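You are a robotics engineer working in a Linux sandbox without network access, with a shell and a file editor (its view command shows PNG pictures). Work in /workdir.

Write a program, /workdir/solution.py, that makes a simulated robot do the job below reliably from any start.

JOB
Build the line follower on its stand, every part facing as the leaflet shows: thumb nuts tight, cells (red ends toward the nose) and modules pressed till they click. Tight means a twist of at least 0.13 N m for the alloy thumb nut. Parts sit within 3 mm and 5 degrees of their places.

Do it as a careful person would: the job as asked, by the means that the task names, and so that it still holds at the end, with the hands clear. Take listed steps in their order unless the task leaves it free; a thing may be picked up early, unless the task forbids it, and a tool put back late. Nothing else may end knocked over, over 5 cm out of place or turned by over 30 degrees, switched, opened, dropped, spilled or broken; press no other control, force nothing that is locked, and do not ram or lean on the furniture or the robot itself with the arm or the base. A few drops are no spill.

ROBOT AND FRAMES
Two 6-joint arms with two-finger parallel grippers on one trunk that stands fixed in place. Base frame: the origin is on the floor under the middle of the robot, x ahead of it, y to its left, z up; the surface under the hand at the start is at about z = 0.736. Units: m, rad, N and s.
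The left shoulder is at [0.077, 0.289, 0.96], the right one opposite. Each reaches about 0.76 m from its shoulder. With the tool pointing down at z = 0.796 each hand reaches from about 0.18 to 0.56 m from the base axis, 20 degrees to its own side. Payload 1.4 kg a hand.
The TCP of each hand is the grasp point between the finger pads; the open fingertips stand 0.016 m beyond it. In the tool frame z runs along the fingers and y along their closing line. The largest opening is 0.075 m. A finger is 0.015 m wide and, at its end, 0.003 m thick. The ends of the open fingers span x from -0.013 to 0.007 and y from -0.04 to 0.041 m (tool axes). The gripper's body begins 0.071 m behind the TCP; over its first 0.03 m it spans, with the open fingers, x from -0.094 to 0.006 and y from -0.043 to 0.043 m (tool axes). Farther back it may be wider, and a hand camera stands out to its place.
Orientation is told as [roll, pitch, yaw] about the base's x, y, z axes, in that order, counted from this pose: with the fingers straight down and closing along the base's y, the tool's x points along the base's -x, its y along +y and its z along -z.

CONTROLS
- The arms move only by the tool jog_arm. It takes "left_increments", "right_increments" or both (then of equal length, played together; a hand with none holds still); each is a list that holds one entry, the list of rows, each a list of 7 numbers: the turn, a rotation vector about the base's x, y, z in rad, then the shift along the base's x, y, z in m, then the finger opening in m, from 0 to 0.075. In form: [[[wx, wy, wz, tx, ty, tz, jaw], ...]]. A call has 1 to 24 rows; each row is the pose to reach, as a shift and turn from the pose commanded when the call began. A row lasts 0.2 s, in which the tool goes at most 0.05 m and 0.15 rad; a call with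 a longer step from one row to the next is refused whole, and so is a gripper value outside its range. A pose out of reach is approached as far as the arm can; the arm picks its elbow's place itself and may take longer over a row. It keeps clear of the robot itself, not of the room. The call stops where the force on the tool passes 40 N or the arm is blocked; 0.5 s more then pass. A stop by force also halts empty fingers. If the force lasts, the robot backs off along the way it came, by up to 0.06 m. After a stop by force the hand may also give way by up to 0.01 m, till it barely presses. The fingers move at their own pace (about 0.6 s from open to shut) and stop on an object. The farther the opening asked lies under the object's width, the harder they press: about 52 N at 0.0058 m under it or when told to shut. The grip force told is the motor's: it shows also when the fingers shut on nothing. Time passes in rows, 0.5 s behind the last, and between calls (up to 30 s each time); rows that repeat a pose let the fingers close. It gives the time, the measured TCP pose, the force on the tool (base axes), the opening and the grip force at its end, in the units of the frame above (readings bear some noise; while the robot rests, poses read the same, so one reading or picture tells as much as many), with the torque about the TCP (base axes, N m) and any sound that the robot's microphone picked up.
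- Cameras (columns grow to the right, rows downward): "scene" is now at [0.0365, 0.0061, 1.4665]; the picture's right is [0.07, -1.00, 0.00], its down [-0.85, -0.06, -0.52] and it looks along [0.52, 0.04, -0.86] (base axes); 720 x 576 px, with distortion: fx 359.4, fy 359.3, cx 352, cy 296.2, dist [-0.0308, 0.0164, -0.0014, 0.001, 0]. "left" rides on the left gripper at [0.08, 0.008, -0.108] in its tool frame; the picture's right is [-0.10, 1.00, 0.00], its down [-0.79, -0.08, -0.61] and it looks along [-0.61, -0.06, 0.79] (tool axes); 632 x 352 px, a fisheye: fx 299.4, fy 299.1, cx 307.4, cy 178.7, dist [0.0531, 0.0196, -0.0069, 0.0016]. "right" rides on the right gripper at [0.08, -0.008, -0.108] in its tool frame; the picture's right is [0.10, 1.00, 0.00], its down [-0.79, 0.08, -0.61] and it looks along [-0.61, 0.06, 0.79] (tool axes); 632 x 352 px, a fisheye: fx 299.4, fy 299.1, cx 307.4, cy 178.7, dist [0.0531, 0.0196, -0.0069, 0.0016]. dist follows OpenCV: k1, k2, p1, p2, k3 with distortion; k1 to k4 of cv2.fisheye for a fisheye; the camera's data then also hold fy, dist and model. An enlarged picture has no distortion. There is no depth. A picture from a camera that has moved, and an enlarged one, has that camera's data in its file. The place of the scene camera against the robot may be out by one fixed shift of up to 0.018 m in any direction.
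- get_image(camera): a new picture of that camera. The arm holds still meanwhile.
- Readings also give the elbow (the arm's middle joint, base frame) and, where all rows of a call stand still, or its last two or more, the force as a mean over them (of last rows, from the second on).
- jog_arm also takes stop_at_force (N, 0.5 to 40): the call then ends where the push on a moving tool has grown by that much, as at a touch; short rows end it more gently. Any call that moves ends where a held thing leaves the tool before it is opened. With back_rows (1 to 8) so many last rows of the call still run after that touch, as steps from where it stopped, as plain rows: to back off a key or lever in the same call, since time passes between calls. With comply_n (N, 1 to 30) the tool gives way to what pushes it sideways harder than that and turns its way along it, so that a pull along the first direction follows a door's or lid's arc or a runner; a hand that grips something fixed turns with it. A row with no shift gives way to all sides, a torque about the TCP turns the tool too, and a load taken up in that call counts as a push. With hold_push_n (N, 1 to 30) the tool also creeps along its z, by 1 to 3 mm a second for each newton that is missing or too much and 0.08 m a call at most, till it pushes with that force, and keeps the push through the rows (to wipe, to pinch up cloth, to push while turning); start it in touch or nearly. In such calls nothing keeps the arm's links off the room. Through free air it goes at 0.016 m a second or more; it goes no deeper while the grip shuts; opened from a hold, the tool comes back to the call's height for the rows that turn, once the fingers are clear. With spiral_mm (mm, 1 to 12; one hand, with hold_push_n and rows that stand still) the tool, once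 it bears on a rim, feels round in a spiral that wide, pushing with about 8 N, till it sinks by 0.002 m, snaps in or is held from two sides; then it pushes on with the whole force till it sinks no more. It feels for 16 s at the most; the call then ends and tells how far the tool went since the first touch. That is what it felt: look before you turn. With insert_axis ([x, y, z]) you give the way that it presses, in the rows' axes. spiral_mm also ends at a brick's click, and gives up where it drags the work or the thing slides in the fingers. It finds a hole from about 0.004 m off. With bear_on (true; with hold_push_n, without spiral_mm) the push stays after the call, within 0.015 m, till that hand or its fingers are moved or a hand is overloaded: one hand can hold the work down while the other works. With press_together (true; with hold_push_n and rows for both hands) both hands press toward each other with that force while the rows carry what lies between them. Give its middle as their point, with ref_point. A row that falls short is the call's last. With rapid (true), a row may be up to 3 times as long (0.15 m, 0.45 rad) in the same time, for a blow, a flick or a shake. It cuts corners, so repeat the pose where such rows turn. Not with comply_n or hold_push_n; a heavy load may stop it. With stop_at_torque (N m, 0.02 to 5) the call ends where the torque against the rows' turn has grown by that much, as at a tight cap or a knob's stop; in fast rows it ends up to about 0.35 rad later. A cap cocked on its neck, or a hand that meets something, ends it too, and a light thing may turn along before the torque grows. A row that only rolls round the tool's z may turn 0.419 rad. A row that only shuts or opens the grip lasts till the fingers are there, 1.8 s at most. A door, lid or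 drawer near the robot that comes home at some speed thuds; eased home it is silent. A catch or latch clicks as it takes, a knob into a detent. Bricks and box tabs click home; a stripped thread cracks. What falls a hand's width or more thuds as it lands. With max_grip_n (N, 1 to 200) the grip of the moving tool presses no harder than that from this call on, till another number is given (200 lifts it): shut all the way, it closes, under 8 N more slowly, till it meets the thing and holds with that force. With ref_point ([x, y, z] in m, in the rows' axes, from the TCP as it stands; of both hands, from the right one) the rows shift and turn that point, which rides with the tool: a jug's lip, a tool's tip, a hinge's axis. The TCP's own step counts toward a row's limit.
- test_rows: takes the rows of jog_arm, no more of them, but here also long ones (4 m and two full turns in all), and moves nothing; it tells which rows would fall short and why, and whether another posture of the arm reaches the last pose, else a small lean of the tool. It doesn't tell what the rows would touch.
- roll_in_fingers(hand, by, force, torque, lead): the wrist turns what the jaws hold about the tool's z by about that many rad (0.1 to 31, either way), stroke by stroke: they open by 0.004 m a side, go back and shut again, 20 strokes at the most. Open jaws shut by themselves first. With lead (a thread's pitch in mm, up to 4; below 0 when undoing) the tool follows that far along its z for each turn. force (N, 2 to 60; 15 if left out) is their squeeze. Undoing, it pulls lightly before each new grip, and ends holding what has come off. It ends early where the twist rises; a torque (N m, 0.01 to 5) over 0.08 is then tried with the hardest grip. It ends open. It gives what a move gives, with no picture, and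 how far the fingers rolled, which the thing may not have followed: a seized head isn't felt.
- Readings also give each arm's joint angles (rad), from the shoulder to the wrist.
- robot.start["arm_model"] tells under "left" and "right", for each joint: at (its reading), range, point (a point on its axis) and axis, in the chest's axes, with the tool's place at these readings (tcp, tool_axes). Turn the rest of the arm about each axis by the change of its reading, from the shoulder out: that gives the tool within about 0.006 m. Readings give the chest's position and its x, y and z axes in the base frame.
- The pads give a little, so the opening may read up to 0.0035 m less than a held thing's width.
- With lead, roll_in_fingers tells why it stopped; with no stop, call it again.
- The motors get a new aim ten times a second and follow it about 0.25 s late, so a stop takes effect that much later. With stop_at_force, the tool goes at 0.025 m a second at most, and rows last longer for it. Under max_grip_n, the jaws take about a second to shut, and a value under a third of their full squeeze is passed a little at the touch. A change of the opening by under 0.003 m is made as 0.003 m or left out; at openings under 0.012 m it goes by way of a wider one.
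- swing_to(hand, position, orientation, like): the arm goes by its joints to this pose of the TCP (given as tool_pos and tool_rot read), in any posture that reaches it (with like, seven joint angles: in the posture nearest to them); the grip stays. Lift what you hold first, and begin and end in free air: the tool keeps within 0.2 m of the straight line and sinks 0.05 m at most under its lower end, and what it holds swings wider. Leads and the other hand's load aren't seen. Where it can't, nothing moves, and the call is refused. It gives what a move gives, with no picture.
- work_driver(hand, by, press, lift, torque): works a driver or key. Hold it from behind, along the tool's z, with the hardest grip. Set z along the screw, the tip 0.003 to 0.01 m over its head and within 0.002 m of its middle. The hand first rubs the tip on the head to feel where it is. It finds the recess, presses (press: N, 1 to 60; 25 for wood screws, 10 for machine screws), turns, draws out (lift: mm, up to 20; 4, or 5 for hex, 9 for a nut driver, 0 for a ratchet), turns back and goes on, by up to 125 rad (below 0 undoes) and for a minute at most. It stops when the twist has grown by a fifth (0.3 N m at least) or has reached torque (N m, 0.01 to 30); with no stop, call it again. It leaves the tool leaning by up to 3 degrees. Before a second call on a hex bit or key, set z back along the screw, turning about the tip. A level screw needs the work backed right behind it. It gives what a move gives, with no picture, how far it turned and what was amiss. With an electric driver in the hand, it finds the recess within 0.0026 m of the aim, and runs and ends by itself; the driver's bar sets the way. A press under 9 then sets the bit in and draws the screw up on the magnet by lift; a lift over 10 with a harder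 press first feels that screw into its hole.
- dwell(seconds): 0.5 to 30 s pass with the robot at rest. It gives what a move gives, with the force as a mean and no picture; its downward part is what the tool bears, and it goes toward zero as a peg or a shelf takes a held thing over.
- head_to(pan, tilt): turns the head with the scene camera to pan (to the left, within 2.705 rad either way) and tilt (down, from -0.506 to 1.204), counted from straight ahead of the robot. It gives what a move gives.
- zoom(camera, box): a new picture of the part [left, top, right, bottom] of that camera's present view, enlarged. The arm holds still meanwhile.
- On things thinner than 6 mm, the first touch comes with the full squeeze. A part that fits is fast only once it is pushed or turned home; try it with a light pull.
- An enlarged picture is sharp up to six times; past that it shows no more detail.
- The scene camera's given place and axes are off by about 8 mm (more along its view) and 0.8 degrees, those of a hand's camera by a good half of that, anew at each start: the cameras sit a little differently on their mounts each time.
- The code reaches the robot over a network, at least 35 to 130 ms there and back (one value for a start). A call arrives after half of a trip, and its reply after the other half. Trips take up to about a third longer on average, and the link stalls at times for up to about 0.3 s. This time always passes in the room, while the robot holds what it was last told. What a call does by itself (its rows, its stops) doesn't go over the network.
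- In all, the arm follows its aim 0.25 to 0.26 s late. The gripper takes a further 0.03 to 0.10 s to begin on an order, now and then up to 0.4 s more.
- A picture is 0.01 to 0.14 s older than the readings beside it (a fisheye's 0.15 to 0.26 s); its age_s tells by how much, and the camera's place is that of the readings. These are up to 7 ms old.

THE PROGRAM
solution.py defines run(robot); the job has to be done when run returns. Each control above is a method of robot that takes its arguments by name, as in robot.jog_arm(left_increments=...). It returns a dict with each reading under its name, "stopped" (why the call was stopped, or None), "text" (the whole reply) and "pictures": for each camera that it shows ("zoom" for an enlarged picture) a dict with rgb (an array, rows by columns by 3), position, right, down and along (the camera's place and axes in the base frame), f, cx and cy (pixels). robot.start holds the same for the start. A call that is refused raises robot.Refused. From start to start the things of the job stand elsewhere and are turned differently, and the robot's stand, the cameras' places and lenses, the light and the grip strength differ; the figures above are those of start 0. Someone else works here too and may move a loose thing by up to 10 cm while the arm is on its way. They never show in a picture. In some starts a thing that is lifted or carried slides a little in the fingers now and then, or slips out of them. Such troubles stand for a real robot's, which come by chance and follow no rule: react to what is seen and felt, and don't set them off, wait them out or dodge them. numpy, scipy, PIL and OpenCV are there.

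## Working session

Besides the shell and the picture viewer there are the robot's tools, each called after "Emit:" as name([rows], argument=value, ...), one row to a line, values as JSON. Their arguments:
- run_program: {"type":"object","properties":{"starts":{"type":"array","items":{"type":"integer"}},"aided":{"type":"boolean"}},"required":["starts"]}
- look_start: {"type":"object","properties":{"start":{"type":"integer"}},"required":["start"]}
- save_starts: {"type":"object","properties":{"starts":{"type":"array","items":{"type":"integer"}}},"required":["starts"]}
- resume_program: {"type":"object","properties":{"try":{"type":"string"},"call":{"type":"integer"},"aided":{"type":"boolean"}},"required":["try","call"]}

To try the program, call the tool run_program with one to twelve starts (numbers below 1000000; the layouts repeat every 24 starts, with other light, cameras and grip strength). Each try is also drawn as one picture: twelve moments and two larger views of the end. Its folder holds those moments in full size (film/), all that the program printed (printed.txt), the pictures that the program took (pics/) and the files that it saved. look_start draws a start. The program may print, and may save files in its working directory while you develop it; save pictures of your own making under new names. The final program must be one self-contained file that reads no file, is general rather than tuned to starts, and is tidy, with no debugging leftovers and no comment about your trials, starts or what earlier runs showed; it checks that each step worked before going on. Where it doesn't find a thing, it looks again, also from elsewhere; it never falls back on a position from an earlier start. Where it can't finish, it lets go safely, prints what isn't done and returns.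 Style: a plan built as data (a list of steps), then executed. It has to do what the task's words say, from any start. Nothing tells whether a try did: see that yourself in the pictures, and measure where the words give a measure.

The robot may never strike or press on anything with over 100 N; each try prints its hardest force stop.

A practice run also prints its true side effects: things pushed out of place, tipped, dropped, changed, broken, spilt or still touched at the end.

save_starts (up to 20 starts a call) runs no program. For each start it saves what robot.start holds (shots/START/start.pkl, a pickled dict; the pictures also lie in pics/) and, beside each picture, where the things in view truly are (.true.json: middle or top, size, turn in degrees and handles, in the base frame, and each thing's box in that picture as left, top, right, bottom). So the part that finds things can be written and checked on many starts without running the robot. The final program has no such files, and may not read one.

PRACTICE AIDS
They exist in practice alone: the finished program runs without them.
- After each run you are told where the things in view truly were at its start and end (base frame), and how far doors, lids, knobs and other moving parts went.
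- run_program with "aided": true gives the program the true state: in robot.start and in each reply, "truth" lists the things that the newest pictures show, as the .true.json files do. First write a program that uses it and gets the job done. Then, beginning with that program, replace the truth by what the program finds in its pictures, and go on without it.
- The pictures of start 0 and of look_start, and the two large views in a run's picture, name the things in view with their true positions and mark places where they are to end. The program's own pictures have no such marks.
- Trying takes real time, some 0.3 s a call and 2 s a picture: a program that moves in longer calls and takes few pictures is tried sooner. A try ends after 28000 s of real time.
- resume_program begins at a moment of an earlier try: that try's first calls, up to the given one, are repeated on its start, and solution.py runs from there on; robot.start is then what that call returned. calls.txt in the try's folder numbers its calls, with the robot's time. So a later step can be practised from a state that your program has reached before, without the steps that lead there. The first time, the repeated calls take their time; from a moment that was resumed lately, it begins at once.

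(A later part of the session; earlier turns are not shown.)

View /workdir/pics/m1.png

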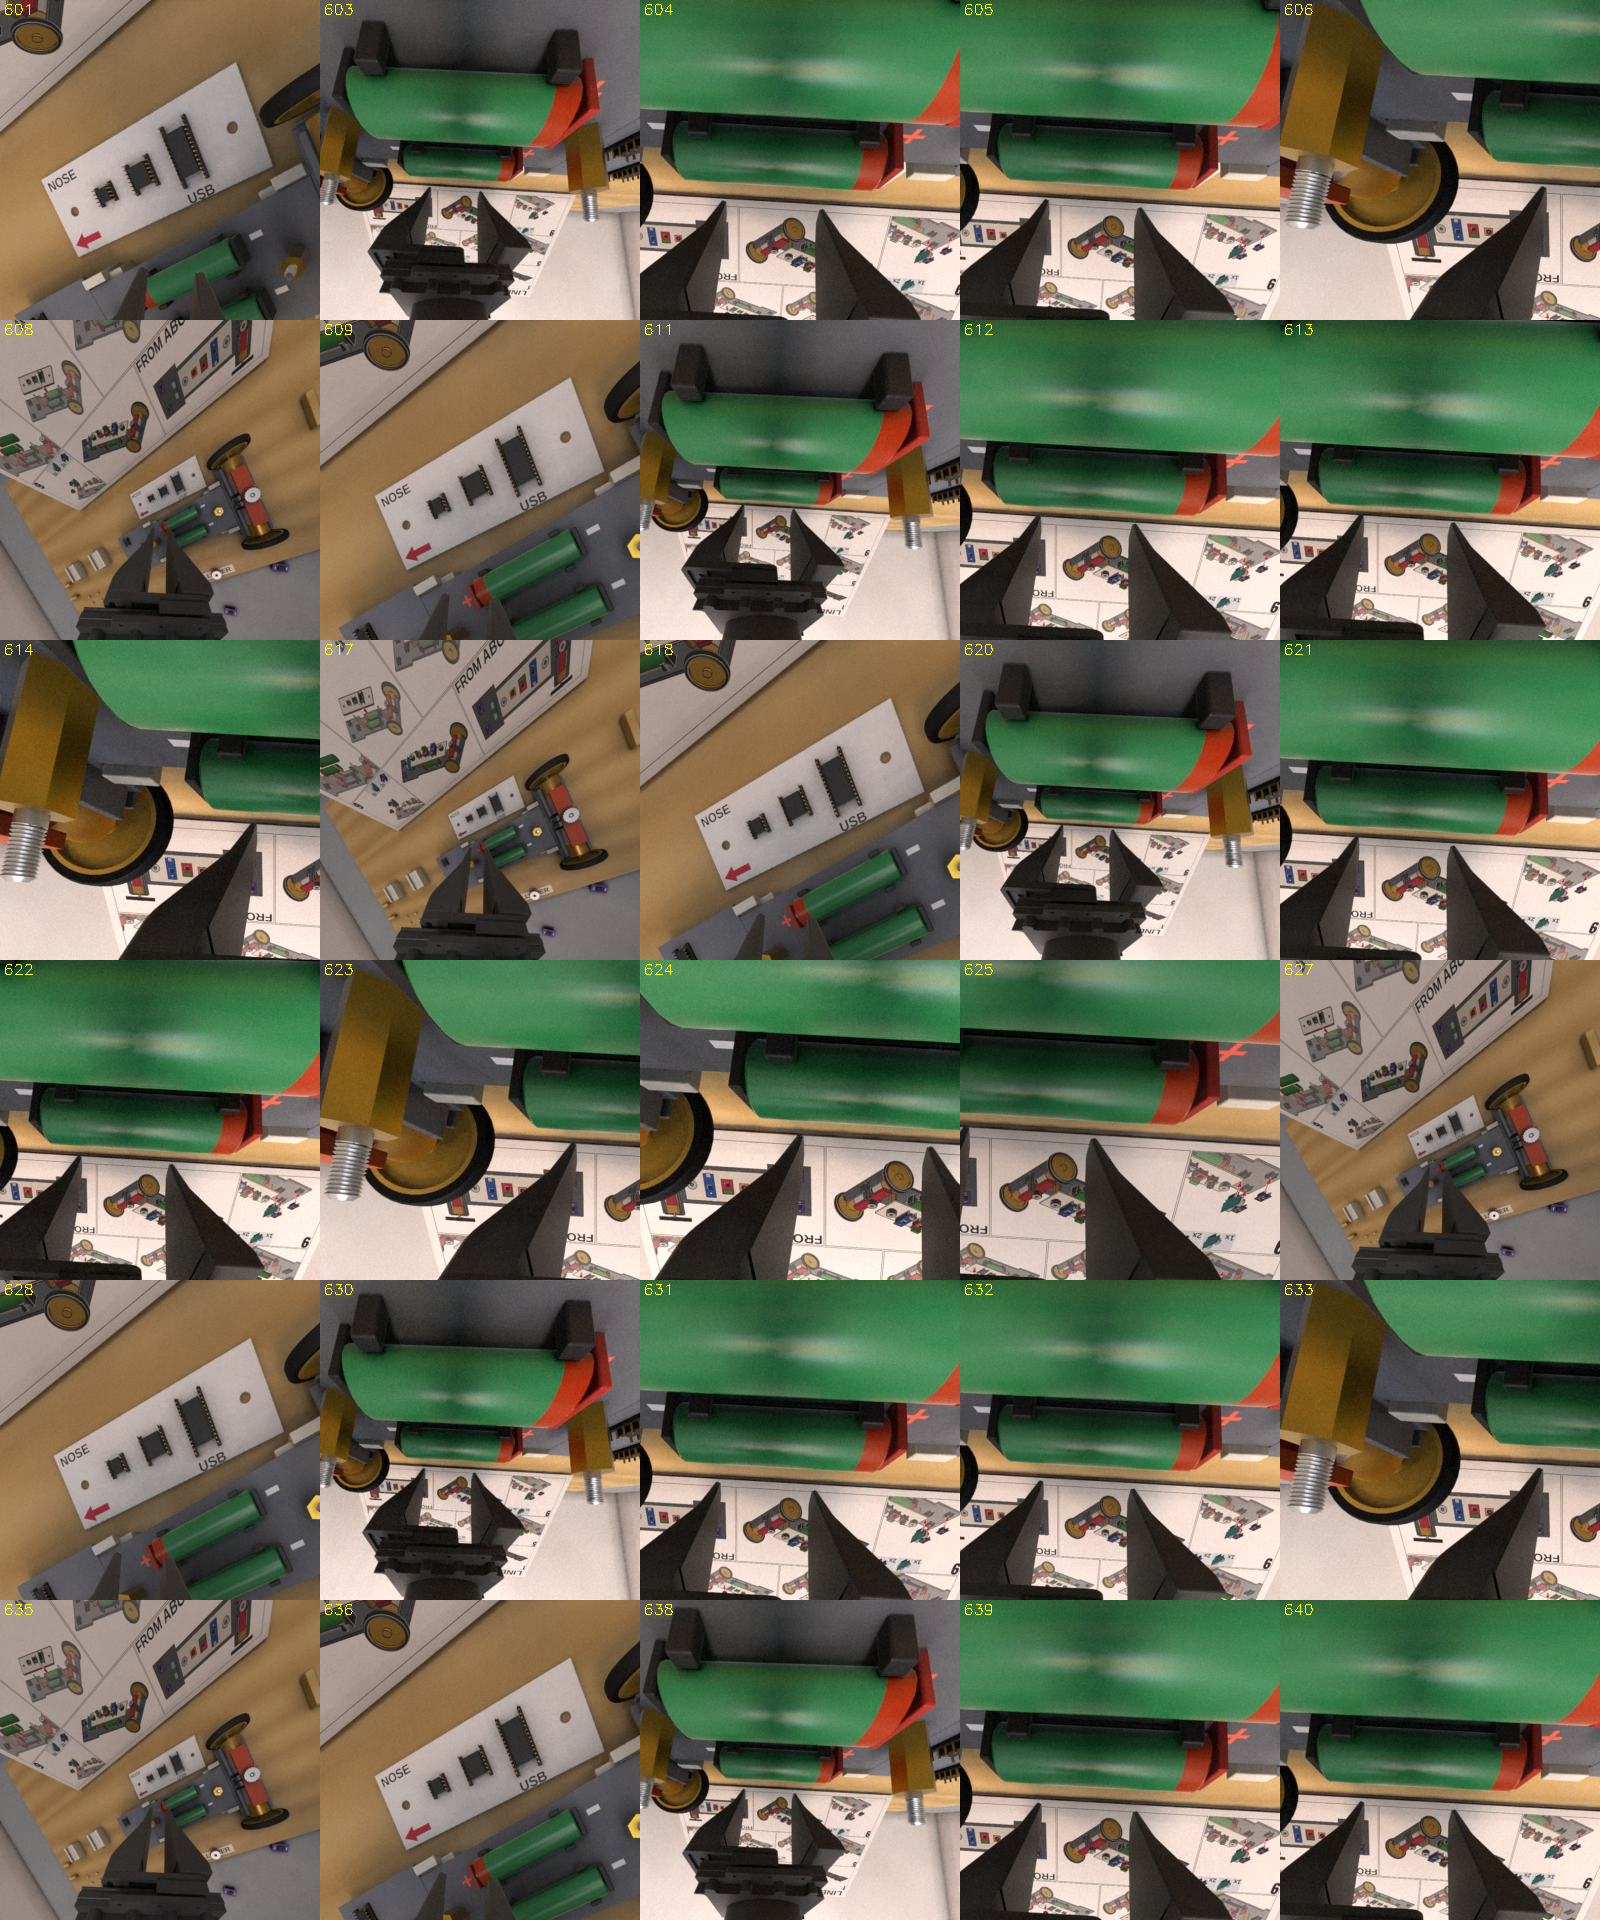

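```bash
cd /workdir/dev; cat src/h_world.py src/j_grips.py
```

```text
# ----------------------------------------------------------------------------
# What is known of the bench, and getting about above it
# ----------------------------------------------------------------------------

FOLDED = np.array([0.3, -0.5, 0.2, 1.4, 0, 0])
STRAY_HEIGHT = 0.02


@dataclass(eq=False)
class Part:
    kind: str
    pose: np.ndarray
    fitted: str = ""
    on_rest: bool = False
    on_chassis: bool = False
    thread: float = 0.0
    match: float = 1.0

    @property
    def solid(self):
        return SOLIDS[self.kind]

    @property
    def body(self):
        return self.solid, self.pose

    @property
    def middle(self):
        return apply(self.pose, self.solid.middle)

    @property
    def in_the_way(self):
        """Whether it has been left on the chassis or has fallen onto it."""
        return self.middle[2] > STRAY_HEIGHT and not (self.fitted or self.on_rest)


class Workshop:
    """The two hands and the parts that lie about or are fitted; a held part belongs to its hand."""

    def __init__(self, robot):
        self.robot, board = robot, find_board(robot)
        self.hands = [Hand(robot, name, board) for name in ("left", "right")]
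        self.fixtures = [(BENCH, np.eye(4)), (CHASSIS, np.eye(4))]
        self.room = [(WALLS, np.eye(4)), (PLINTH, inverse(board))]
        self.bench = Terrain(self.fixtures)
        self.ground = Terrain(self.room, self.bench)
        self.parts = [Part(kind, pose, on_rest=True) for kind, pose in RESTS]
        self.lost = [Part(kind, None) for kind in LOOSE]
        self.working, self.hunches = None, []
        globals()['SHOP'] = self  #D

    def landmarks(self, without=None):
        return self.fixtures + [part.body
                                for part in self.parts if (part.fitted or part.on_rest) and part is not without]

    def clutter(self, without=None):
        return [part.body for part in self.parts if not (part.fitted or part.on_rest) and part is not without]

    def look(self, hand, point, width, without=None):
        """A view round a point, with its camera's pose corrected by the landmarks in it.

        The chassis has some play on its stand, so close views of it leave the bench out and count for more.
        """
        view, landmarks = hand.view(point, width), self.landmarks(without)
        close = int(width < 0.21
                    and np.all(np.abs(point - CHASSIS.middle) < CHASSIS.high - CHASSIS.middle + [0, 0, 0.03]))
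        others = landmarks[:close] + self.clutter(without) + self.room + ([without.body] if without else [])
        hand.orient(view, landmarks[close:], others, 8 if close else 1)
        if not hand.held: snap('look', view, self.landmarks(), self.clutter() + hand.bodies())  #D
        return view

    def terrain(self, without=None):
        """What a hand has to keep clear of."""
        return Terrain([part.body for part in self.parts if part is not without], self.ground)

    def support(self, without=None):
        """What a part can lie on: the same, less the margins along the walls and the plinth."""
        return Terrain([part.body for part in self.parts if part is not without], self.bench)

    def other(self, hand):
        return self.hands[hand is self.hands[0]]

    def folded(self, hand):
        return FOLDED * [hand.side, 1, 1, 1, 1, 1]

    def headroom(self, hand, q, terrain):
        """How far a hand, its load and its arm stay from everything, with margins fit for travel."""
        calibration, other = hand.calibration, self.other(hand)
        tool, spine = calibration.modelled(q), arm_spine(calibration, q)
        points = [opened(FINGERTIPS[::3], hand.jaw), opened(FINGER_ROOTS[::3], hand.jaw), HAND_BODY[::2]]
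        if hand.held:
            points.append(apply(hand.hold, skin(hand.held.solid, 0.015)))
        points = apply(tool, np.vstack(points))
        theirs = np.vstack([arm_spine(other.calibration, other.q),
                            apply(other.pose, [[0, 0, -0.02], [0.08, 0, -0.11]])])
        ours = np.concatenate([spine, points[..., ::12, :]], axis=-2)
        apart = np.linalg.norm(ours[..., None, :] - theirs, axis=-1).min((-1, -2)) - 0.11
        return np.minimum.reduce([terrain.clearance(points, 14), points[..., 2].min(-1) - STRAY_HEIGHT, apart,
                                  terrain.clearance(spine, ARM_RADIUS + 10) - ARM_RADIUS * MM])

    def way_up(self, hand, q, terrain):
        """Joint angles, from these straight up until the hand is above its surroundings."""
        pose = hand.calibration.pose(q)
        path = np.array([q] + [hand.joints(shift(z=0.015 * k) @ pose) for k in range(1, 7)])
        possible = np.all((path > JOINT_LOW - [0, 0, 0.1, 0, 0, 0]) & (path < JOINT_HIGH), axis=1)
        path = path[:1 + np.cumprod(possible[1:]).sum()]
        clear = np.minimum(self.headroom(hand, path, terrain), 0.008)
        return list(path[:1 + np.argmax(clear - 1e-4 * np.arange(len(path)))])

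    def route(self, hand, start, end, terrain):
        """The shortest clear one of many arched ways between two postures, as a function of the share gone."""
        random, halfway = np.random.default_rng(0), (start + end) / 2
        lift = np.linalg.lstsq(jacobian(halfway, forward(halfway)[:3, 3])[3:, :4], UP, rcond=0.05)[0]
        bulges = [np.r_[lift * height, 0, 0] for height in np.arange(0, 0.2, 0.02)]
        bulges += [(self.folded(hand) - halfway) * random.random() * [0, 1, 1, 1, 1, 0]
                   + random.normal(0, 0.15, 6) for _ in range(200)]

        def way(bulge, shares):
            arch = np.sqrt(np.sin(np.pi * np.clip(shares, 0, 1))) * np.minimum(1, 8 * np.minimum(shares, 1 - shares))
            return start + np.outer(shares, end - start) + np.outer(arch, bulge)

        first, last = (self.headroom(hand, q, terrain) for q in (start, end))
        for bulge in sorted(bulges, key=norm):
            q = way(bulge, np.linspace(0, 1, 41))
            at = forward(q)[:, :3, 3]
            needed = np.minimum.reduce([first + 0.2 * np.linalg.norm(at - at[0], axis=1), np.full(len(q), 0.02),
                                        last + 0.2 * np.linalg.norm(at - at[-1], axis=1)]) - 0.003
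            allowed = (np.all(q > np.minimum.reduce([JOINT_LOW, start, end]) - 1e-6)
                       and np.all(q < np.maximum.reduce([JOINT_HIGH, start, end]) + 1e-6))
            if allowed and np.all(self.headroom(hand, q, terrain) > needed):
                return partial(way, bulge)
        raise Trouble(f"the {hand.hand} hand finds no clear way")

    def travel(self, hand, q):
        """Take a hand to a posture: up out of any nook, over, and down into the new one."""
        other = self.other(hand)
        if norm(other.q - self.folded(other)) > 0.3 and norm(q - self.folded(hand)) > 0.3:
            self.travel(other, self.folded(other))
        if self.working is not hand:
            self.working = hand
            hand.swing(hand.aim)
        terrain = self.terrain()
        near = difference(hand.calibration.pose(q), hand.pose)
        if norm(near[3:5]) < 0.004 and norm(near[:3]) < 0.06:
            path = hand.line(hand.calibration.pose(q), 0.012)
        else:
            up, down = self.way_up(hand, hand.q, terrain), self.way_up(hand, q, terrain)[::-1]
            way = self.route(hand, up[-1], down[0], terrain)
            shares = np.linspace(0, 1, 101)
            poses = forward(way(shares))
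            steps = np.linalg.norm(difference(poses[1:], poses[:-1]).reshape(-1, 2, 3), axis=2) / [0.3, 0.06]
            gone = np.r_[0, np.cumsum(steps.max(1) + 1e-6)]
            eased = (1 - np.cos(np.linspace(0, np.pi, int(1.3 * gone[-1]) + 4)[1:])) / 2
            path = [*up[1:], *way(np.interp(eased * gone[-1], gone, shares)), *down[len(down) == 1:]]
        reply = hand.follow(path, rapid=True)
        say('  travel', hand.hand, len(path), 'to', hand.pose[:3, 3] / MM, 'miss', fmt(difference(hand.pose, hand.calibration.pose(q))), reply['stopped'])  #D
        if reply["stopped"]:
            raise Trouble(f"the {hand.hand} hand was stopped on its way: {reply['stopped']}")

    def viewpoint(self, point, distance, hands, slant=0.0, shun=()):
        """A hand and a posture whose camera looks down on a point, from another side than the shunned places."""
        turns = np.array([rot_z(azimuth) @ rot_x(np.pi - tilt) @ rot_z(roll) @ rot_x(-0.42)
                          for azimuth in np.arange(12) * np.pi / 6 for tilt in np.radians([8, 20, 32, 44])
                          for roll in np.arange(12) * np.pi / 6])
        sights = turns @ rot_x(0.42)[:, 2]
        cameras = frame(turns, point - distance * sights)
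        terrain, choices = self.terrain(), []
        for hand in hands:
            q = hand.calibration.rough_joints(cameras @ inverse(hand.mount))
            cost = 3 * np.abs(np.arccos(-sights[:, 2]) - slant) + 0.15 * np.abs(q - hand.q).max(1) + strain(q)
            for place in shun:
                cost += 2 * np.exp(-np.sum((sights - unit(point - place)) ** 2, axis=1) / 0.4 ** 2)
            margin = 0.015 + 3 * np.sqrt(hand.calibration.doubt(hand.q)[5, 5])
            good = np.flatnonzero(strain(q) < 1)
            good = good[self.headroom(hand, q[good], terrain) > min(margin, 0.06)]
            choices += [(cost[k], hand, q[k]) for k in good]
        if not choices:
            raise Trouble("no camera can be brought to look there")
        return min(choices, key=lambda choice: choice[0])[1:]

    def go_and_see(self, point, slant, shun=()):
        """Bring a camera close over a point; gives its hand."""
        hand, q = self.viewpoint(point, 0.19, self.hands, slant, shun)
        self.travel(hand, q)
        return hand
# ----------------------------------------------------------------------------
# Ways to grip the parts, and journeys from where they lie to where they belong
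# ----------------------------------------------------------------------------


@dataclass(frozen=True)
class Pinch:
    """Two opposite faces of a part (mm): where they lie along an axis, and, in the other two axes,
    the rectangle that the pads can bear on and the places for the fingertips, each with a cost.
    For a pinch across two edges, these axes are slanted by so many degrees about x and y."""
    axis: int
    faces: tuple
    patch: tuple
    anchors: tuple
    slant: tuple = (0, 0)


def board_pinches(width, length):
    def anchors(half):
        return (0, 9.3, 0), (-0.4 * half, 9.3, 0.4), (0.4 * half, 9.3, 0.4)
    return [Pinch(0, (-width / 2, width / 2), (-length / 2, length / 2, 8.5, 10.1), anchors(min(length, 28) / 2)),
            Pinch(1, (-length / 2, length / 2), (-width / 2, width / 2, 8.5, 10.1), anchors(width / 2))]


PINCHES = {
    "line sensor": board_pinches(16, 24),
    "buzzer": [*board_pinches(16, 16),
               *[Pinch(axis, (-1.9 * side, 15.1 * side), (-4, 4, 11.5, 11.5), ((0, 11.5, 8),), np.multiply(slant, side))
                 for axis, slant in enumerate([(0, -34), (34, 0)]) for side in SIDES]],
    "driver": [*board_pinches(20, 28), Pinch(1, (5.6, 12.6), (-8, 8, 10.1, 18), ((0, 17, 8),))],
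    "controller": [board_pinches(18, 45)[0], Pinch(1, (-23.5, 22.5), (-4, 4, 8.5, 11), ((0, 9.7, 1),)),
                   *[Pinch(1, (-19, 19), (x - 1.25, x + 1.25, 0, 8.5), ((x, 2.5, 1), (x, 4, 1))) for x in (-7.6, 7.6)]],
    "range sensor": [Pinch(1, (-22.5, 22.5), (3.1, 4.7, 10.1, 30.9), ((3.9, 16, 0), (3.9, 20.5, 0), (3.9, 25, 0.3))),
                     Pinch(0, (-8.2, 4.7), (7, 19, 15, 26), ((11, 20.5, 1.5),)),
                     Pinch(0, (-8.2, 4.7), (-19, -7, 15, 26), ((-11, 20.5, 1.5),)),
                     Pinch(2, (0, 30.9), (3.5, 5.5, -12, 12), ((4.4, 0, 2),))],
    "thumb nut": [Pinch(0, (-8.9, 8.9), (0, 0, 3, 12), ((0, 7.5, 0), (0, 5, 0.1), (0, 10, 0.1)))],
    "cell": [Pinch(1, (-9, 9), (-30, 30, 0, 0), ((0, 0, 0), *[(x, 0, abs(x) / 2) for x in (-26, -16, 16, 26)]))],
    "drive unit": [Pinch(0, (-12.3, 12.3), (-50, -2, 0, 0), ((-36, 0, 0),)),
                   Pinch(0, (-30, 30), (-64.5, -58.5, 0, 0), ((-61.5, 0, 0),)),
                   Pinch(1, (-65.5, -57.5), (-10, 10, 15, 28), ((0, 22, 0),))],
    "clamp bar": [Pinch(0, (-9, 9), (-42, 42, 0, 6), ((0, 3, 0), *[(y, 3, abs(y) / 60) for y in (-28, -20, 20, 28)]))],
    "deck": [Pinch(1, (-29, 29), (-74, 74, 0, 3), ((0, 1.5, 0), (-20, 1.5, 0.6), (20, 1.5, 0.6)))],
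}
ROOMS = ((8 * MM, 0.0), (5 * MM, 0.3), (2.5 * MM, 1.2))
TIPPINGS = ((0, 0.0), (12 * DEG, 1.5), (21 * DEG, 9.0), (35 * DEG, 50.0))
SKEWS = np.arange(-40, 41, 8) * DEG
STOP_COST = 4.0


@dataclass
class Grips:
    """Poses of the tool in a part's frame, each with the widest opening that the part itself leaves room for."""
    poses: np.ndarray
    widths: np.ndarray
    costs: np.ndarray
    widest: np.ndarray


def pierces(solid, points):
    """Whether any of some points is inside a solid."""
    near = points[np.all((points > solid.low) & (points < solid.high), axis=1)]
    behind = near @ solid.planes[:, :3].T < solid.planes[:, 3]
    return len(near) and np.logical_and.reduceat(behind, solid.plane_at[:-1], axis=1).any()


def socket_grips():
    """The fingertips stand on the deck and close on its two rear sockets; so the hand may lean, and reaches farther."""
    for side, lean in itertools.product(SIDES, range(-35, 46, 5)):
        pose = frame(rot_x(side * lean * DEG) @ rot_z(side * np.pi / 2) @ TOOL_DOWN)
        sole = min(apply(pose, FINGERTIPS), key=lambda point: point[2]) * [0, 1, 1]
        yield shift(*(np.array([13.5, 0, 2.5]) * MM - sole)) @ pose, 48.7 * MM, 3.5 + (min(side, lean) < 0), 59 * MM


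@cache
def grips_of(kind, spacing=10):
    found = []
    for pinch in PINCHES[kind]:
        axes = rot(np.radians([*pinch.slant, 0])).T
        closing, flat = axes[pinch.axis], np.delete(axes, pinch.axis, 0)
        middle, width = closing * np.mean(pinch.faces) * MM, np.ptp(pinch.faces) * MM
        u0, u1, v0, v1 = pinch.patch
        patch = np.mgrid[u0:u1 + 0.1:0.5, v0:v1 + 0.1:0.5].reshape(2, -1).T * MM @ flat + middle
        for angle, side, (u, v, cost) in itertools.product(np.arange(0, 360, spacing) * DEG, SIDES, pinch.anchors):
            along = -np.array([np.sin(angle), np.cos(angle)]) @ flat
            R = np.c_[np.cross(side * closing, along), side * closing, along]
            least = np.inf
            for past in (0, 2, 4.5, 8):
                pose = frame(R, np.array([u, v]) * MM @ flat + middle - R @ [-MM, 0, (15.5 - past) * MM])
                x, _, z = apply(inverse(pose), patch).T / MM
                on_pad = (z < 14.3) & (z > -8) & (x < 5.5) & (x > -5.3 + 0.82 * (z - 14.7))
                length = np.sqrt(12 * (x[on_pad].var() + z[on_pad].var())) if on_pad.any() else 0
                deep = 15.5 - z[on_pad].min() if on_pad.any() else 0
                total = cost + 7 / max(length, 0.1) + 3 / max(deep, 0.1)
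                if length > 4 and deep > 3 and total < least - 0.05:
                    least = total
                    found.append((pose, width, total))
    strays = [FINGERTIPS + np.array([x, 0, z]) * 2 * MM
              for x, z in ((0, 0), (-1, 0), (-0.7, 0.7), (0, 1), (0.7, 0.7), (1, 0))]
    fingers, body = np.vstack([*strays, FINGER_ROOTS]), HAND_BODY[::2] + 0.004 * UP
    found = [(pose, width, cost, OPEN) for pose, width, cost in found
             if not pierces(SOLIDS[kind], apply(pose, np.vstack([opened(fingers, width + 0.002), body])))]
    found += socket_grips() if kind == "deck" else []
    return Grips(*map(np.array, zip(*found)))


def tools_at(kind, pose, grips, tipping=0.0):
    """The tool's pose for each likeness of a part's pose (rows) and each grip (columns).

    A tool that would lean far can lean less by tipping the part onto an edge, from where it settles by itself.
    """
    tools = (pose @ SYMMETRIES[kind])[:, None] @ grips.poses
    if not tipping:
        return tools
    tipped = tools @ frame(rot_y(-np.sign(tools[..., 2, 0]) * tipping))
    outline = apply(inverse(grips.poses), SOLIDS[kind].corners)
    tipped[..., :2, 3] += np.einsum("lgab,gb->lga", (tools - tipped)[..., :2, :3], outline.mean(1))
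    lowest = [np.einsum("lgb,gnb->lgn", T[..., 2, :3], outline).min(2) for T in (tools, tipped)]
    tipped[..., 2, 3] += lowest[0] - lowest[1]
    return np.where(tools[..., 2:3, 2:3] > -np.cos(38 * DEG), tipped, np.eye(4))


def holds(hand, tools, grips, terrain, leeway=0.0, care=1, rise=0.03):
    """What it costs to hold a part with each of these tool poses (infinite where it cannot be done),
    and how far the fingers may open there. Care puts more weight on an easy posture and a free view."""
    costs, openings = np.full(tools.shape[:2], np.inf), np.zeros(tools.shape[:2])
    at = np.array(np.nonzero((tools[..., 2, 2] < -0.45) & (np.abs(tools[..., 2, 1]) < 0.62)))
    at = at[:, terrain.clearance(apply(tools[tuple(at)], HAND_OUTLINE), 7) > 0.004 - 3 * leeway]
    q = hand.calibration.rough_joints(tools[tuple(at)] + np.multiply.outer([0, rise], shift(z=1) - np.eye(4))[:, None])
    effort = strain(q, 50 * leeway).max(0)
    at, q, effort = at[:, effort < 1], q[0, effort < 1], effort[effort < 1]
    if not len(q):
        return costs, openings
    tool, width = tools[tuple(at)], grips.widths[at[1]]
    body = np.minimum(terrain.clearance(apply(tool, HAND_BODY), 7) - 0.004, plinth_clearance(hand, q)) + 3 * leeway
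    body = np.minimum(body, terrain.clearance(arm_spine(hand.calibration, q), ARM_RADIUS + 5) - ARM_RADIUS * MM
                      + 10 * leeway)
    flatness = np.linalg.norm(tool[:, :2, :3] @ unit(SIGHT_LINE[-1] - SIGHT_LINE[0]), axis=1)
    cost = (8 * (care - 1) * np.maximum(flatness - 0.6, 0) ** 2 + 3 * tool[:, 2, 1] ** 2
            + care * (3 * effort ** 2 + (np.arccos(np.minimum(-tool[:, 2, 2], 1)) / 0.8) ** 2)
            + np.where(body > 0, np.clip(1 - body / 0.01, 0, 1), np.inf)
            + 2 * care * (terrain.clearance(apply(tool, SIGHT_LINE)) < 0))
    for mishap in hand.mishaps:
        cost += 2.5 * np.exp(-np.sum((difference(tool, mishap) / np.repeat([0.25, 0.04], 3)) ** 2, axis=1))
    tips = terrain.clearance(apply(tool, opened(FINGERTIPS, width + 0.001)))
    for room, price in ROOMS[::-1]:
        opening = np.minimum(width + 2 * room, grips.widest[at[1]])
        tips = np.minimum(tips, terrain.clearance(apply(tool, opened(FINGERTIPS, opening)), 0 if leeway else 1))
        roots = terrain.clearance(apply(tool, opened(FINGER_ROOTS, opening)), 2 if leeway else 3)
        total = cost + price + np.where(np.minimum(tips, roots - MM) > 0.4 * MM - leeway,
                                        np.clip(1 - tips / 0.002, 0, 2), np.inf)
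        better = total < costs[tuple(at)]
        costs[tuple(at[:, better])], openings[tuple(at[:, better])] = total[better], opening[better]
    return costs, openings


def free_places(kind, terrain):
    """A few places before the chassis where a part can be put down, with level ground and room round them."""
    radius = int(np.max(np.linalg.norm(SOLIDS[kind].corners - SOLIDS[kind].middle, axis=1)) / MM) + 8
    cells = np.mgrid[-0.3:0.31:0.01, -0.31:-0.04:0.01, 0:0.005:0.01].reshape(3, -1).T
    level = np.where(over_board(cells), 0, TABLE)
    to_edge = np.abs(cells[:, 1] - BOARD_LOW[1]) / MM
    cost = np.where((to_edge > radius) & (terrain.height(cells, radius) < level + MM), 0.0, np.inf)
    for reach, price in ((25, 1.0), (50, 0.5)):
        cost += price * np.clip((terrain.height(cells, radius + reach) - level) / 0.02, 0, 1.5)
    places = []
    for x in (0.02, 0.17, -0.15):
        best = np.argmin(cost + np.linalg.norm(cells - [x, -0.19, 0], axis=1) / 0.08)
        if np.isfinite(cost[best]):
            places.append(cells[best])
            cost[np.linalg.norm(cells - cells[best], axis=1) < 0.06] = np.inf
    return places


@dataclass
class Start:
    """How a part is taken up; the shutting fingers turn it on the spot by the skew."""
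    cost: float
    hand: Hand
    grip: np.ndarray
    width: float
    opening: float
    widest: float
    skew: float


class Journey:
    """The cheapest way to bring a part to its goal, with as many stops on the bench for a new grip as it takes."""

    def __init__(self, shop, part, goal):
        self.hands, self.part, self.terrain = shop.hands, part, shop.terrain(part)
        self.grips, self.stops, self.remaining = grips_of(part.kind), [goal], np.zeros(1)
        self.charted, self.widest = False, OPEN
        self.onward = {hand: self.costs(hand, goal) + self.grips.costs for hand in self.hands}

    def costs(self, hand, pose, tipping=0.0):
        tools = tools_at(self.part.kind, pose, self.grips, tipping)
        return holds(hand, tools, self.grips, self.terrain, 0, self.care(pose))[0].min(0)

    def care(self, pose):
        """An upright hand on a bent arm is steadiest, which counts at the goal, most of all for pressing."""
        if pose is not self.stops[0]:
            return 1
        return 7 if self.part.kind in SOCKETS else 1.5 if self.part.kind == "drive unit" else 4

    def chart(self):
        """Work out what the rest of the journey costs from each way of lying at each free place."""
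        kind, self.charted = self.part.kind, True
        for place in free_places(kind, self.terrain):
            for R, firm in stances(kind):
                self.stops += [lying(kind, turn, place, self.terrain) for turn in headings(kind, R, 30 * DEG) if firm]
        leaving, arriving = {}, {}
        for hand in self.hands:
            costs = np.array([[self.costs(hand, stop, tipping) + price for stop in self.stops]
                              for tipping, price in TIPPINGS[:-1]])
            leaving[hand], arriving[hand] = costs[0], np.vstack([costs[0, :1], costs.min(0)[1:]])
        self.remaining = np.r_[0, np.full(len(self.stops) - 1, np.inf)]
        for _ in range(5):
            cheapest = np.min([(leaving[hand] + self.onward[hand]).min(1) for hand in self.hands], axis=0)
            self.remaining[1:] = STOP_COST + cheapest[1:]
            self.onward = {hand: (arriving[hand] + self.remaining[:, None]).min(0) + self.grips.costs
                           for hand in self.hands}
        self.remaining = np.minimum(self.remaining, 10 * STOP_COST)

    def cheapest(self, grips, onward, skew=0.0):
        """The best start with some grips, given what each hand's way onward costs with each of them."""
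        kind, starts = self.part.kind, []
        tools = tools_at(kind, turn_about(rot_z(skew), self.part.middle) @ self.part.pose, grips)
        for hand in self.hands:
            costs, openings = holds(hand, tools, grips, self.terrain)
            roomy = (openings - 0.002) * np.cos(skew) > grips.widths + 0.014 * abs(np.sin(skew))
            turning = 0.1 * (3 - np.sum(tools[..., :3, :3] * hand.pose[:3, :3], axis=(2, 3)))
            costs += onward[hand] + turning + np.where(roomy, abs(skew) / 0.15, np.inf)
            at = likeness, k = np.unravel_index(np.argmin(costs), costs.shape)
            starts.append(Start(costs[at], hand, SYMMETRIES[kind][likeness] @ grips.poses[k], grips.widths[k],
                                openings[at], grips.widest[k], skew))
        return min(starts, key=lambda start: start.cost)

    def best_start(self):
        return self.cheapest(self.grips, self.onward)

    def any_start(self, spacing=10, skews=(0,)):
        """The easiest way to take the part up, wherever it may lead."""
        grips = grips_of(self.part.kind, spacing)
        return min((self.cheapest(grips, dict.fromkeys(self.hands, grips.costs), skew) for skew in skews),
                   key=lambda start: start.cost)

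    def start(self):
        if self.best_start().cost > STOP_COST + 3 and not self.charted:
            self.chart()
        start = self.best_start()
        if not np.isfinite(start.cost):
            start = self.any_start(2.5, SKEWS)
        self.widest = start.widest
        say('start', self.part.kind, start.cost, start.hand.hand, 'width', start.width / MM, start.opening / MM, 'skew', start.skew / DEG, 'along', (self.part.pose @ start.grip)[:3, 2], 'tip', apply(start.grip, np.array([0, 0, .016])) / MM, len(self.stops))  #D
        return start

    def next_stop(self, hand, aside=False):
        """Where the part goes as it is held (at worst, back): the pose, whether it is the goal, how far to open."""
        if aside and not self.charted:
            self.chart()
        grip = Grips(*(np.array([value]) for value in (inverse(hand.hold), hand.width, 0, self.widest)))
        best = (np.inf,)
        for (tipping, price), k in itertools.product(TIPPINGS, np.argsort(self.remaining)):
            if self.remaining[k] + price < best[0] and (k or not (aside or tipping)):
                tools = tools_at(self.part.kind, self.stops[k], grip, tipping)
                tips = self.terrain.clearance(apply(tools, opened(FINGERTIPS, hand.width)))
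                drop = np.clip(-tips, 0, 0.008 * bool(k))
                tools[..., 2, 3] += drop
                costs, openings = holds(hand, tools, grip, self.terrain, 1.5 * MM, self.care(self.stops[k]))
                costs += (drop / 0.003) ** 2
                cost, at = costs.min() + price + self.remaining[k], (np.argmin(costs), 0)
                best = (cost, tools[at] @ hand.hold, k == 0, openings[at]) if cost < best[0] else best
        if len(best) == 1 and not self.charted:
            self.chart()
            return self.next_stop(hand)
        if len(best) == 1:
            return self.part.pose, False, min(hand.width + 0.008, self.widest)
        say('stop', best[0], best[2], apply(best[1], self.part.solid.middle) / MM, 'tilt', np.degrees(np.arccos(np.clip(best[1][2, 2], -1, 1))), 'along', (best[1] @ inverse(hand.hold))[:3, 2], best[3] / MM)  #D
        return best[1:]
```

```bash
cd /workdir/dev; cat src/g_room.py harness.py; cat lib.py | head -70
```

```text
# ----------------------------------------------------------------------------
# Keeping clear: a map of heights, and the bulk of a hand and its arm
# ----------------------------------------------------------------------------

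WALLS = Solid([block(0, 440, 1400, 120, -12, 1200, "white", edges=False),
               *[block(660 * side, 0, 100, 1200, -12, 1200, "white", edges=False) for side in SIDES]])
PLINTH = Solid([block(-100, 0, 500, 920, 0, 895, "black", edges=False)])


class Terrain:
    """The heights of bodies on a grid of one millimetre."""

    CORNER, CELLS = np.array([-0.7, -0.6]), np.array([1400, 1050])

    def __init__(self, bodies, ground=None):
        heights = np.full(self.CELLS, TABLE, np.float32) if ground is None else ground.widened(0).copy()
        for solid, pose in bodies:
            cells = (apply(pose, solid.corners)[:, :2] - self.CORNER) / MM
            normals = solid.planes[:, :3] @ pose[:3, :3].T + [0, 0, 1e-9]
            offsets = solid.planes[:, 3] + normals @ pose[:3, 3] + 0.3 * MM * np.hypot(*normals.T[:2])
            for k in range(len(solid.pieces)):
                own = cells[solid.corner_at[k]:solid.corner_at[k + 1]]
                low, high = (np.clip(end, 0, self.CELLS).astype(int) for end in (own.min(0), own.max(0) + 2))
                x, y = np.ogrid[low[0]:high[0], low[1]:high[1]]
                x, y, top, bottom = x * MM + self.CORNER[0], y * MM + self.CORNER[1], np.inf, -np.inf
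                for face in range(solid.plane_at[k], solid.plane_at[k + 1]):
                    level = (offsets[face] - normals[face, 0] * x - normals[face, 1] * y) / normals[face, 2]
                    if normals[face, 2] > 0:
                        top = np.minimum(top, level)
                    else:
                        bottom = np.maximum(bottom, level)
                patch = heights[low[0]:high[0], low[1]:high[1]]
                patch[:] = np.maximum(patch, np.where(top >= bottom, top, TABLE))
        self.maps = {0: heights}

    def widened(self, spread):
        """The map with every body grown sideways by so many millimetres."""
        if spread not in self.maps:
            shape = cv2.MORPH_ELLIPSE if 1 < spread < 8 else cv2.MORPH_RECT
            self.maps[spread] = cv2.dilate(self.maps[0], cv2.getStructuringElement(shape, (2 * spread + 1,) * 2))
        return self.maps[spread]

    def height(self, points, spread=0):
        x, y = (np.clip((points[..., k] - self.CORNER[k]) / MM + 0.5, 0, self.CELLS[k] - 1).astype(int) for k in (0, 1))
        return self.widened(spread)[x, y]

    def clearance(self, points, spread=0):
        """How far the lowest of some points (..., n, 3) stays above the map."""
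        return np.min(points[..., 2] - self.height(points, spread), axis=-1)


def finger_points(levels, across):
    """Points on the inner and the outer face of both fingers when they are shut."""
    sections = np.array(FINGER[::-1])
    points = []
    for z in levels:
        x0, x1, y0, y1 = (np.interp(z, sections[:, 0], sections[:, k]) for k in range(1, 5))
        points += [(x, side * max(y, 0.01), z) for x in np.linspace(x0, x1, across) for y in (y0, y1) for side in SIDES]
    return np.array(points) * MM


def skin(solid, spacing):
    """Points spread over the corners and the long edges of a solid's pieces."""
    points = []
    for piece in solid.pieces:
        first, second = np.split(piece.corners, 2)
        for start, end in ((first, second), (first, np.roll(first, 1, 0)), (second, np.roll(second, 1, 0))):
            count = int(np.linalg.norm(end - start, axis=1).max() / spacing) + 2
            points.append(np.linspace(start, end, count).reshape(-1, 3))
    points = np.vstack(points)
    spread = points[np.unique(np.round(points / (0.7 * spacing)), axis=0, return_index=True)[1]]
    return np.vstack([solid.corners[ConvexHull(solid.corners).vertices], spread])


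FINGERTIPS = finger_points((16, 14.7, 10.5, 6, 1, -5), 4)
FINGER_HEELS = MM * np.array([(-93, y * side, -51) for y in (4, 14, 24) for side in SIDES])
FINGER_ROOTS = np.vstack([finger_points((-12, -20, -28, -38, -48, -56, -63), 5), FINGER_HEELS])
CAMERA_PROFILE = ((6, -100), (40, -100), (68, -103), (88, -94), (106, -118), (88, -140))


def hand_points(count):
    """Points on the gripper's body and, along its profile, on the camera's bracket."""
    body = [(x, y, z) for x in np.linspace(-90, 6, 3 * count + 1) for y in np.linspace(-46, 46, 3 * count + 1)
            for z in np.linspace(-69, -100, count + 1) if x in (-90, 6) or abs(y) == 46 or z == -69]
    bracket = [(x, y, z) for a, b in zip(CAMERA_PROFILE, CAMERA_PROFILE[1:])
               for x, z in np.linspace(a, b, count + 1)[1:]
               for y in np.linspace(-24, 24, count + 2)]
    return MM * np.array(body + bracket)


HAND_OUTLINE, HAND_BODY = hand_points(1), hand_points(3)
SIGHT_LINE = np.linspace([5, 0, 0], [70, 0, -95], 24) * MM
ARM_RADIUS = 40


def opened(points, opening):
    """Points of the fingers at one opening, or at each of several."""
    return points + np.multiply.outer(np.asarray(opening) / 2, np.sign(points) * [0, 1, 0])


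def arm_spine(calibration, q):
    """The middles of balls that fill an arm from its elbow to its hand's motor."""
    frames = calibration.foot @ link_frames(q + calibration.values[6:12])
    joints = frames[..., :3, 3]
    forearm = [apply(frames[..., 2, :, :], np.array([x, 0, 0.06])) for x in np.linspace(0, 0.245, 6)]
    hand = [apply(frames[..., 5, :, :], np.array([x, 0, 0])) for x in (0, 0.035)]
    return np.stack([joints[..., 2, :], *forearm, (joints[..., 3, :] + joints[..., 4, :]) / 2, *hand], axis=-2)


def plinth_clearance(arm, q):
    """How far a hand stays from the zone round the plinth that the robot refuses to enter."""
    x, y, z = np.moveaxis(apply(arm.stand @ forward(q), HAND_OUTLINE), -1, 0)
    return np.maximum.reduce([x - 0.171, np.abs(y) - 0.47, z - 0.86]).min(-1)


def strain(q, leeway=0.0):
    """How near joint angles come to their ends and the elbow to being straight: 0 is easy, 1 too much."""
    room = np.minimum(q - JOINT_LOW, JOINT_HIGH - q) - 0.06 + leeway * np.array([0.8, 0.8, 2, 0.8, 0.8, 0.8])
    return np.clip(1 - room / np.array([0.1, 0.1, 0.35, 0.15, 0.3, 0.12]), 0, 1).max(-1)

# ---- dev harness ----
import pickle, time, traceback, base64, zlib
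np.set_printoptions(precision=2, suppress=True, linewidth=200)
KINDS = {'drive unit': 'drive unit', 'clamp bar': 'clamp bar', 'upper deck': 'deck', 'lithium cell': 'cell', 'line sensor': 'line sensor',
         'alloy thumb nut': 'thumb nut', 'controller board': 'controller', 'driver module': 'driver', 'buzzer module': 'buzzer', 'range sensor': 'range sensor', 'robot chassis': 'chassis', 'robot board': 'chassis'}
class Rec:
    def __init__(s, robot):
        s.robot = robot; s.start = robot.start; s.Refused = robot.Refused; s.log = []; s.truth = robot.start.get('truth', []); s.calls = 0; s.npic = 0; s.t = 0; s.add('start', {}, robot.start)
    def add(s, n, k, r):
        e = {a: b for a, b in r.items() if a != 'pictures'}
        e['pictures'] = {c: {a: b for a, b in p.items() if a != 'rgb'} for c, p in r.get('pictures', {}).items()}
        s.log.append((n, k, e, time.time())); s.t = r.get('time', s.t)
        if r.get('truth'): s.truth = r['truth']
    def __getattr__(s, n):
        if n.startswith('__'): raise AttributeError(n)
        def f(**k):
            r = getattr(s.robot, n)(**k); s.calls += 1; s.add(n, k, r)
            return r
        return f
LOG = open('log.txt', 'w'); SHOTS = []
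def say(*a, show=False):
    line = ' '.join(str(np.round(x, 2)) if isinstance(x, (float, np.ndarray, np.floating)) else str(x) for x in a)
    LOG.write(f'[{REC.calls} {REC.t:.0f}s] ' + line + '\n'); LOG.flush()
    if show: print(line)
def fmt(d): return np.r_[d[:3] / DEG, d[3:] / MM]
def true_board(truth):
    dk = [x for x in truth if x['name'] == 'upper deck'][0]; bar = [x for x in truth if x['name'] == 'clamp bar'][0]
    a = np.array(dk['centre']); v = a - bar['centre']; R = rot_z(np.arctan2(v[1], v[0]) - np.radians(7.28)); return frame(R, a - R @ [.2712, .065, .0165])
def snap(tag, view, bodies, others=()):
    with open('snaps.pkl', 'ab') as f: f.write(dumps((REC.calls, tag, view.pose, list(bodies), list(others))))
def keep(hand, reply):
    p = dict(reply['pictures']['zoom']); p['rgb'] = cv2.imencode('.jpg', np.ascontiguousarray(p['rgb'][:, :, ::-1]), [1, 96, cv2.IMWRITE_JPEG_SAMPLING_FACTOR, cv2.IMWRITE_JPEG_SAMPLING_FACTOR_444])[1]
    open(f'v{REC.calls:04d}.pkl', 'wb').write(dumps((SHOP, hand, p)))
def dumps(state):
    import io
    class P(pickle.Pickler):
        def persistent_id(s, o):
            if o is REC: return 'robot'
            if isinstance(o, Terrain): return 'terrain'
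            if isinstance(o, Solid):
                for k, v in dict(SOLIDS, CHASSIS=CHASSIS, BENCH=BENCH, WALLS=WALLS, PLINTH=PLINTH).items():
                    if o is v: return k
                return float(2 * (abs(o.corners[0, 1]) - FINGER[0][3] * MM))
    f = io.BytesIO(); P(f).dump(state); return f.getvalue()
def loads(f):
    class U(pickle.Unpickler):
        def persistent_load(s, k): return gripper(k) if isinstance(k, float) else globals().get('REC') if k == 'robot' else None if k == 'terrain' else SOLIDS.get(k) or globals()[k]
        def find_class(s, m, n): return globals()[n] if n in globals() and isinstance(globals()[n], type) and not m.startswith('numpy') else super().find_class(m, n)
    return U(f).load()
def checkpoint(name, state): open(f'cp_{REC.calls:04d}_{name}.pkl', 'wb').write(dumps(state))
def restore(blob):
    import io
    shop = loads(io.BytesIO(zlib.decompress(base64.b64decode(blob)))); shop.bench = Terrain(shop.fixtures); shop.ground = Terrain(shop.room, shop.bench); globals()['SHOP'] = shop
    return shop
def run(robot):
    global REC
    REC = Rec(robot); REC.calls = FIRST_CALL
    import sys, types
    me = sys.modules.setdefault(__name__, types.ModuleType(__name__))
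    for k, v in list(globals().items()):
        if isinstance(v, type) and not hasattr(me, k): setattr(me, k, v)
    t0 = time.time()
    try: experiment(REC)
    except Exception: print(traceback.format_exc()[-1200:]); LOG.write(traceback.format_exc())
    print('calls', REC.calls, 'sim', round(REC.t), 'real', round(time.time() - t0))
    pickle.dump(REC.log, open('log.pkl', 'wb')); LOG.close()
import glob,json,pickle,time,sys,os
for _f in sorted(glob.glob('/workdir/dev/src/*.py')): exec(compile(open(_f).read(),_f,'exec'))
from mont import mont
np.set_printoptions(precision=3,suppress=True,linewidth=200)
def load(f):
    p=json.load(open(f+'.json'));p['rgb']=cv2.imread(f+'.png')[:,:,::-1].copy();return p
def campose(p):
    U,_,V=np.linalg.svd(np.c_[p['right'],p['down'],p['along']]);return frame(U@V,p['position'])
def overlay(view,bodies,others=(),scale=2,crop=None,gain=None,spacing=3,col=(0,255,0)):
    line=outline(view,list(bodies),list(others),spacing)
    gain=gain or 130/view.level
    im=cv2.resize(np.clip(view.rgb[:,:,::-1]*gain,0,255).astype('u1'),None,fx=scale,fy=scale,interpolation=cv2.INTER_CUBIC)
    for u in np.round((line.pixels+.5)*scale-.5).astype(int): im[u[1],u[0]]=col; im[u[1],min(u[0]+1,im.shape[1]-1)]=col
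    if crop is True and len(line.pixels):
        c=(line.pixels.min(0)+line.pixels.max(0))/2*scale;h=(np.ptp(line.pixels,axis=0).max()/2+12)*scale
        im=cv2.getRectSubPix(im,(int(2*h),int(2*h)),(float(int(c[0]))+.5,float(int(c[1]))+.5))
    elif crop not in (None,True): im=im[int(crop[1]*scale):int(crop[3]*scale),int(crop[0]*scale):int(crop[2]*scale)]
    return im
def render(view,bodies,step=1):
    u,v=np.meshgrid(np.arange(0,view.size[0],step),np.arange(0,view.size[1],step))
    d,c,o,_=trace(view,bodies,np.c_[u.ravel(),v.ravel()].astype(float))
    return c.reshape(*u.shape,3)[:,:,::-1].astype('u1')
def say(*a,**k):
    if os.environ.get('SAY'): print(*a)
def snap(*a,**k): pass
def fmt(d): return np.r_[d[:3] / DEG, d[3:] / MM]
exec(open('/workdir/dev/pk.py').read())
def keep(*a): pass
def checkpoint(*a): pass
IDLE_FRICTION = np.array([4.5, 6, 5, 8, 10, 10]) * 1e-3; LOAD_FRICTION=.14; SAG=np.full(6,.035)
def folder(run): return glob.glob(f'/workdir/runs/{run}' + ('' if '_' in run else '_*'))[0]
def stored(run,call):
    shop,hand,p=loads(open(f'{folder(run)}/v{call:04d}.pkl','rb'));p['rgb']=cv2.imdecode(p['rgb'],1)[:,:,::-1].copy();return shop,hand,p
def replay(run,call):
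    shop,hand,p=stored(run,call);shop.bench=Terrain(shop.fixtures);shop.ground=Terrain(shop.room,shop.bench)
    class R:
        n=call
        def zoom(s,**k): s.n+=1;return dict(text='',pictures=dict(zoom=stored(run,s.n-1)[2]))
    hand.robot=R();hand.rested=True;return shop,hand
```

```bash
cd /workdir; cat > dev/h8.py <<'E'
import glob,re
n=0
for f in sorted(glob.glob('/workdir/runs/0[4-9]*/log.txt')):
    L=open(f).read().splitlines();step='';n+=any('STEP 12' in l for l in L)
    for i,l in enumerate(L):
        if '=== STEP' in l: step=l.split('STEP')[1]
        if 'SOUND' in l and 'left the tool' in l:
            nxt=next((x for x in L[i+1:i+4] if 'travel' in x or 'TROUBLE' in x),'')
            print(f.split('/')[-2],step[:22],'|',re.sub(' +',' ',l)[:50],'|',re.sub(' +',' ',nxt)[:70])
print(n)
E
python dev/h8.py; grep -n "empty" -A6 dev/src/f_eye.py | head -40
```

```text
046_start32  5 near cell | [433 724s] SOUND stopped in row 4 (left hand): the | [434 725s] TROUBLE the cell slipped out of the fingers
047_start51  1 far drive unit | [118 277s] SOUND stopped in row 5 (right hand): th | [119 278s] TROUBLE the drive unit slipped out of the fingers
047_start53  1 far drive unit | [93 192s] SOUND stopped in row 4 (left hand): the  | [94 192s] TROUBLE the drive unit slipped out of the fingers
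047_start57  0 near drive unit | [79 184s] SOUND stopped in row 6 (left hand): the  | [80 185s] TROUBLE the drive unit slipped out of the fingers
048_start60  6 upper deck | [296 564s] SOUND stopped in row 18 (right hand): t | [297 565s] TROUBLE the deck slipped out of the fingers
048_start66  6 upper deck | [397 735s] SOUND stopped in row 1 (left hand): the | [398 736s] TROUBLE the deck slipped out of the fingers
048_start68  7 front nut on the de | [539 960s] SOUND stopped in row 11 (left hand): th | [540 961s] TROUBLE the fingers have lost the thumb nut
049_start63  6 upper deck | [314 624s] SOUND stopped in row 4 (left hand): the | [315 625s] TROUBLE the deck slipped out of the fingers
049_start66  1 far drive unit | [98 227s] SOUND stopped in row 7 (left hand): the  | [99 228s] TROUBLE the drive unit slipped out of the fingers
049_start80  2 clamp bar | [113 218s] SOUND stopped in row 4 (left hand): the | [114 219s] TROUBLE the clamp bar slipped out of the fingers
049_start85  14 near line sensor | [817 1473s] SOUND stopped in row 13 (left hand): t | [818 1474s] TROUBLE the line sensor slipped out of the fingers
049_start86  1 far drive unit | [81 204s] SOUND stopped in row 4 (left hand): the  | [82 204s] TROUBLE the drive unit slipped out of the fingers
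049_start95  0 near drive unit | [52 155s] SOUND stopped in row 5 (left hand): the  | [53 156s] TROUBLE the drive unit slipped out of the fingers
050_start73  5 near cell | [265 444s] SOUND stopped in row 4 (right hand): th | [266 445s] TROUBLE the cell slipped out of the fingers
050_start83  0 near drive unit | [80 178s] SOUND stopped in row 8 (left hand): the  | [81 179s] TROUBLE the drive unit slipped out of the fingers
050_start94  1 far drive unit | [115 253s] SOUND stopped in row 8 (right hand): th | [116 254s] TROUBLE the drive unit slipped out of the fingers
057_start102  8 rear nut on the dec | [501 1319s] SOUND stopped in row 8 (left hand): th | [502 1320s] TROUBLE the thumb nut slipped out of the fingers
066_start12  6 upper deck | [304 572s] SOUND stopped in row 7 (right hand): th | [305 573s] TROUBLE the deck slipped out of the fingers
068_start15  3 nut on the clamp ba | [275 580s] SOUND stopped in row 1 (left hand): the | [277 583s] travel left 7 to [108.2 -9.07 84.36] miss [-0.9 0.34 0.22 -
72
96:    def empty(self):
97-        return self.gap < self.width - 0.0055
98-
99-    def give_up(self):
100-        """The part that was held, with its last pose."""
101-        part, self.held, self.weight = self.held, None, 0.0
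102-        part.pose = self.load
--
107:        if self.held and self.empty:
108-            raise Trouble(f"the {self.held.kind} slipped out of the fingers")
109-        return reply
110-
111-    @property
112-    def camera(self):
113-        return self.pose @ self.mount
```

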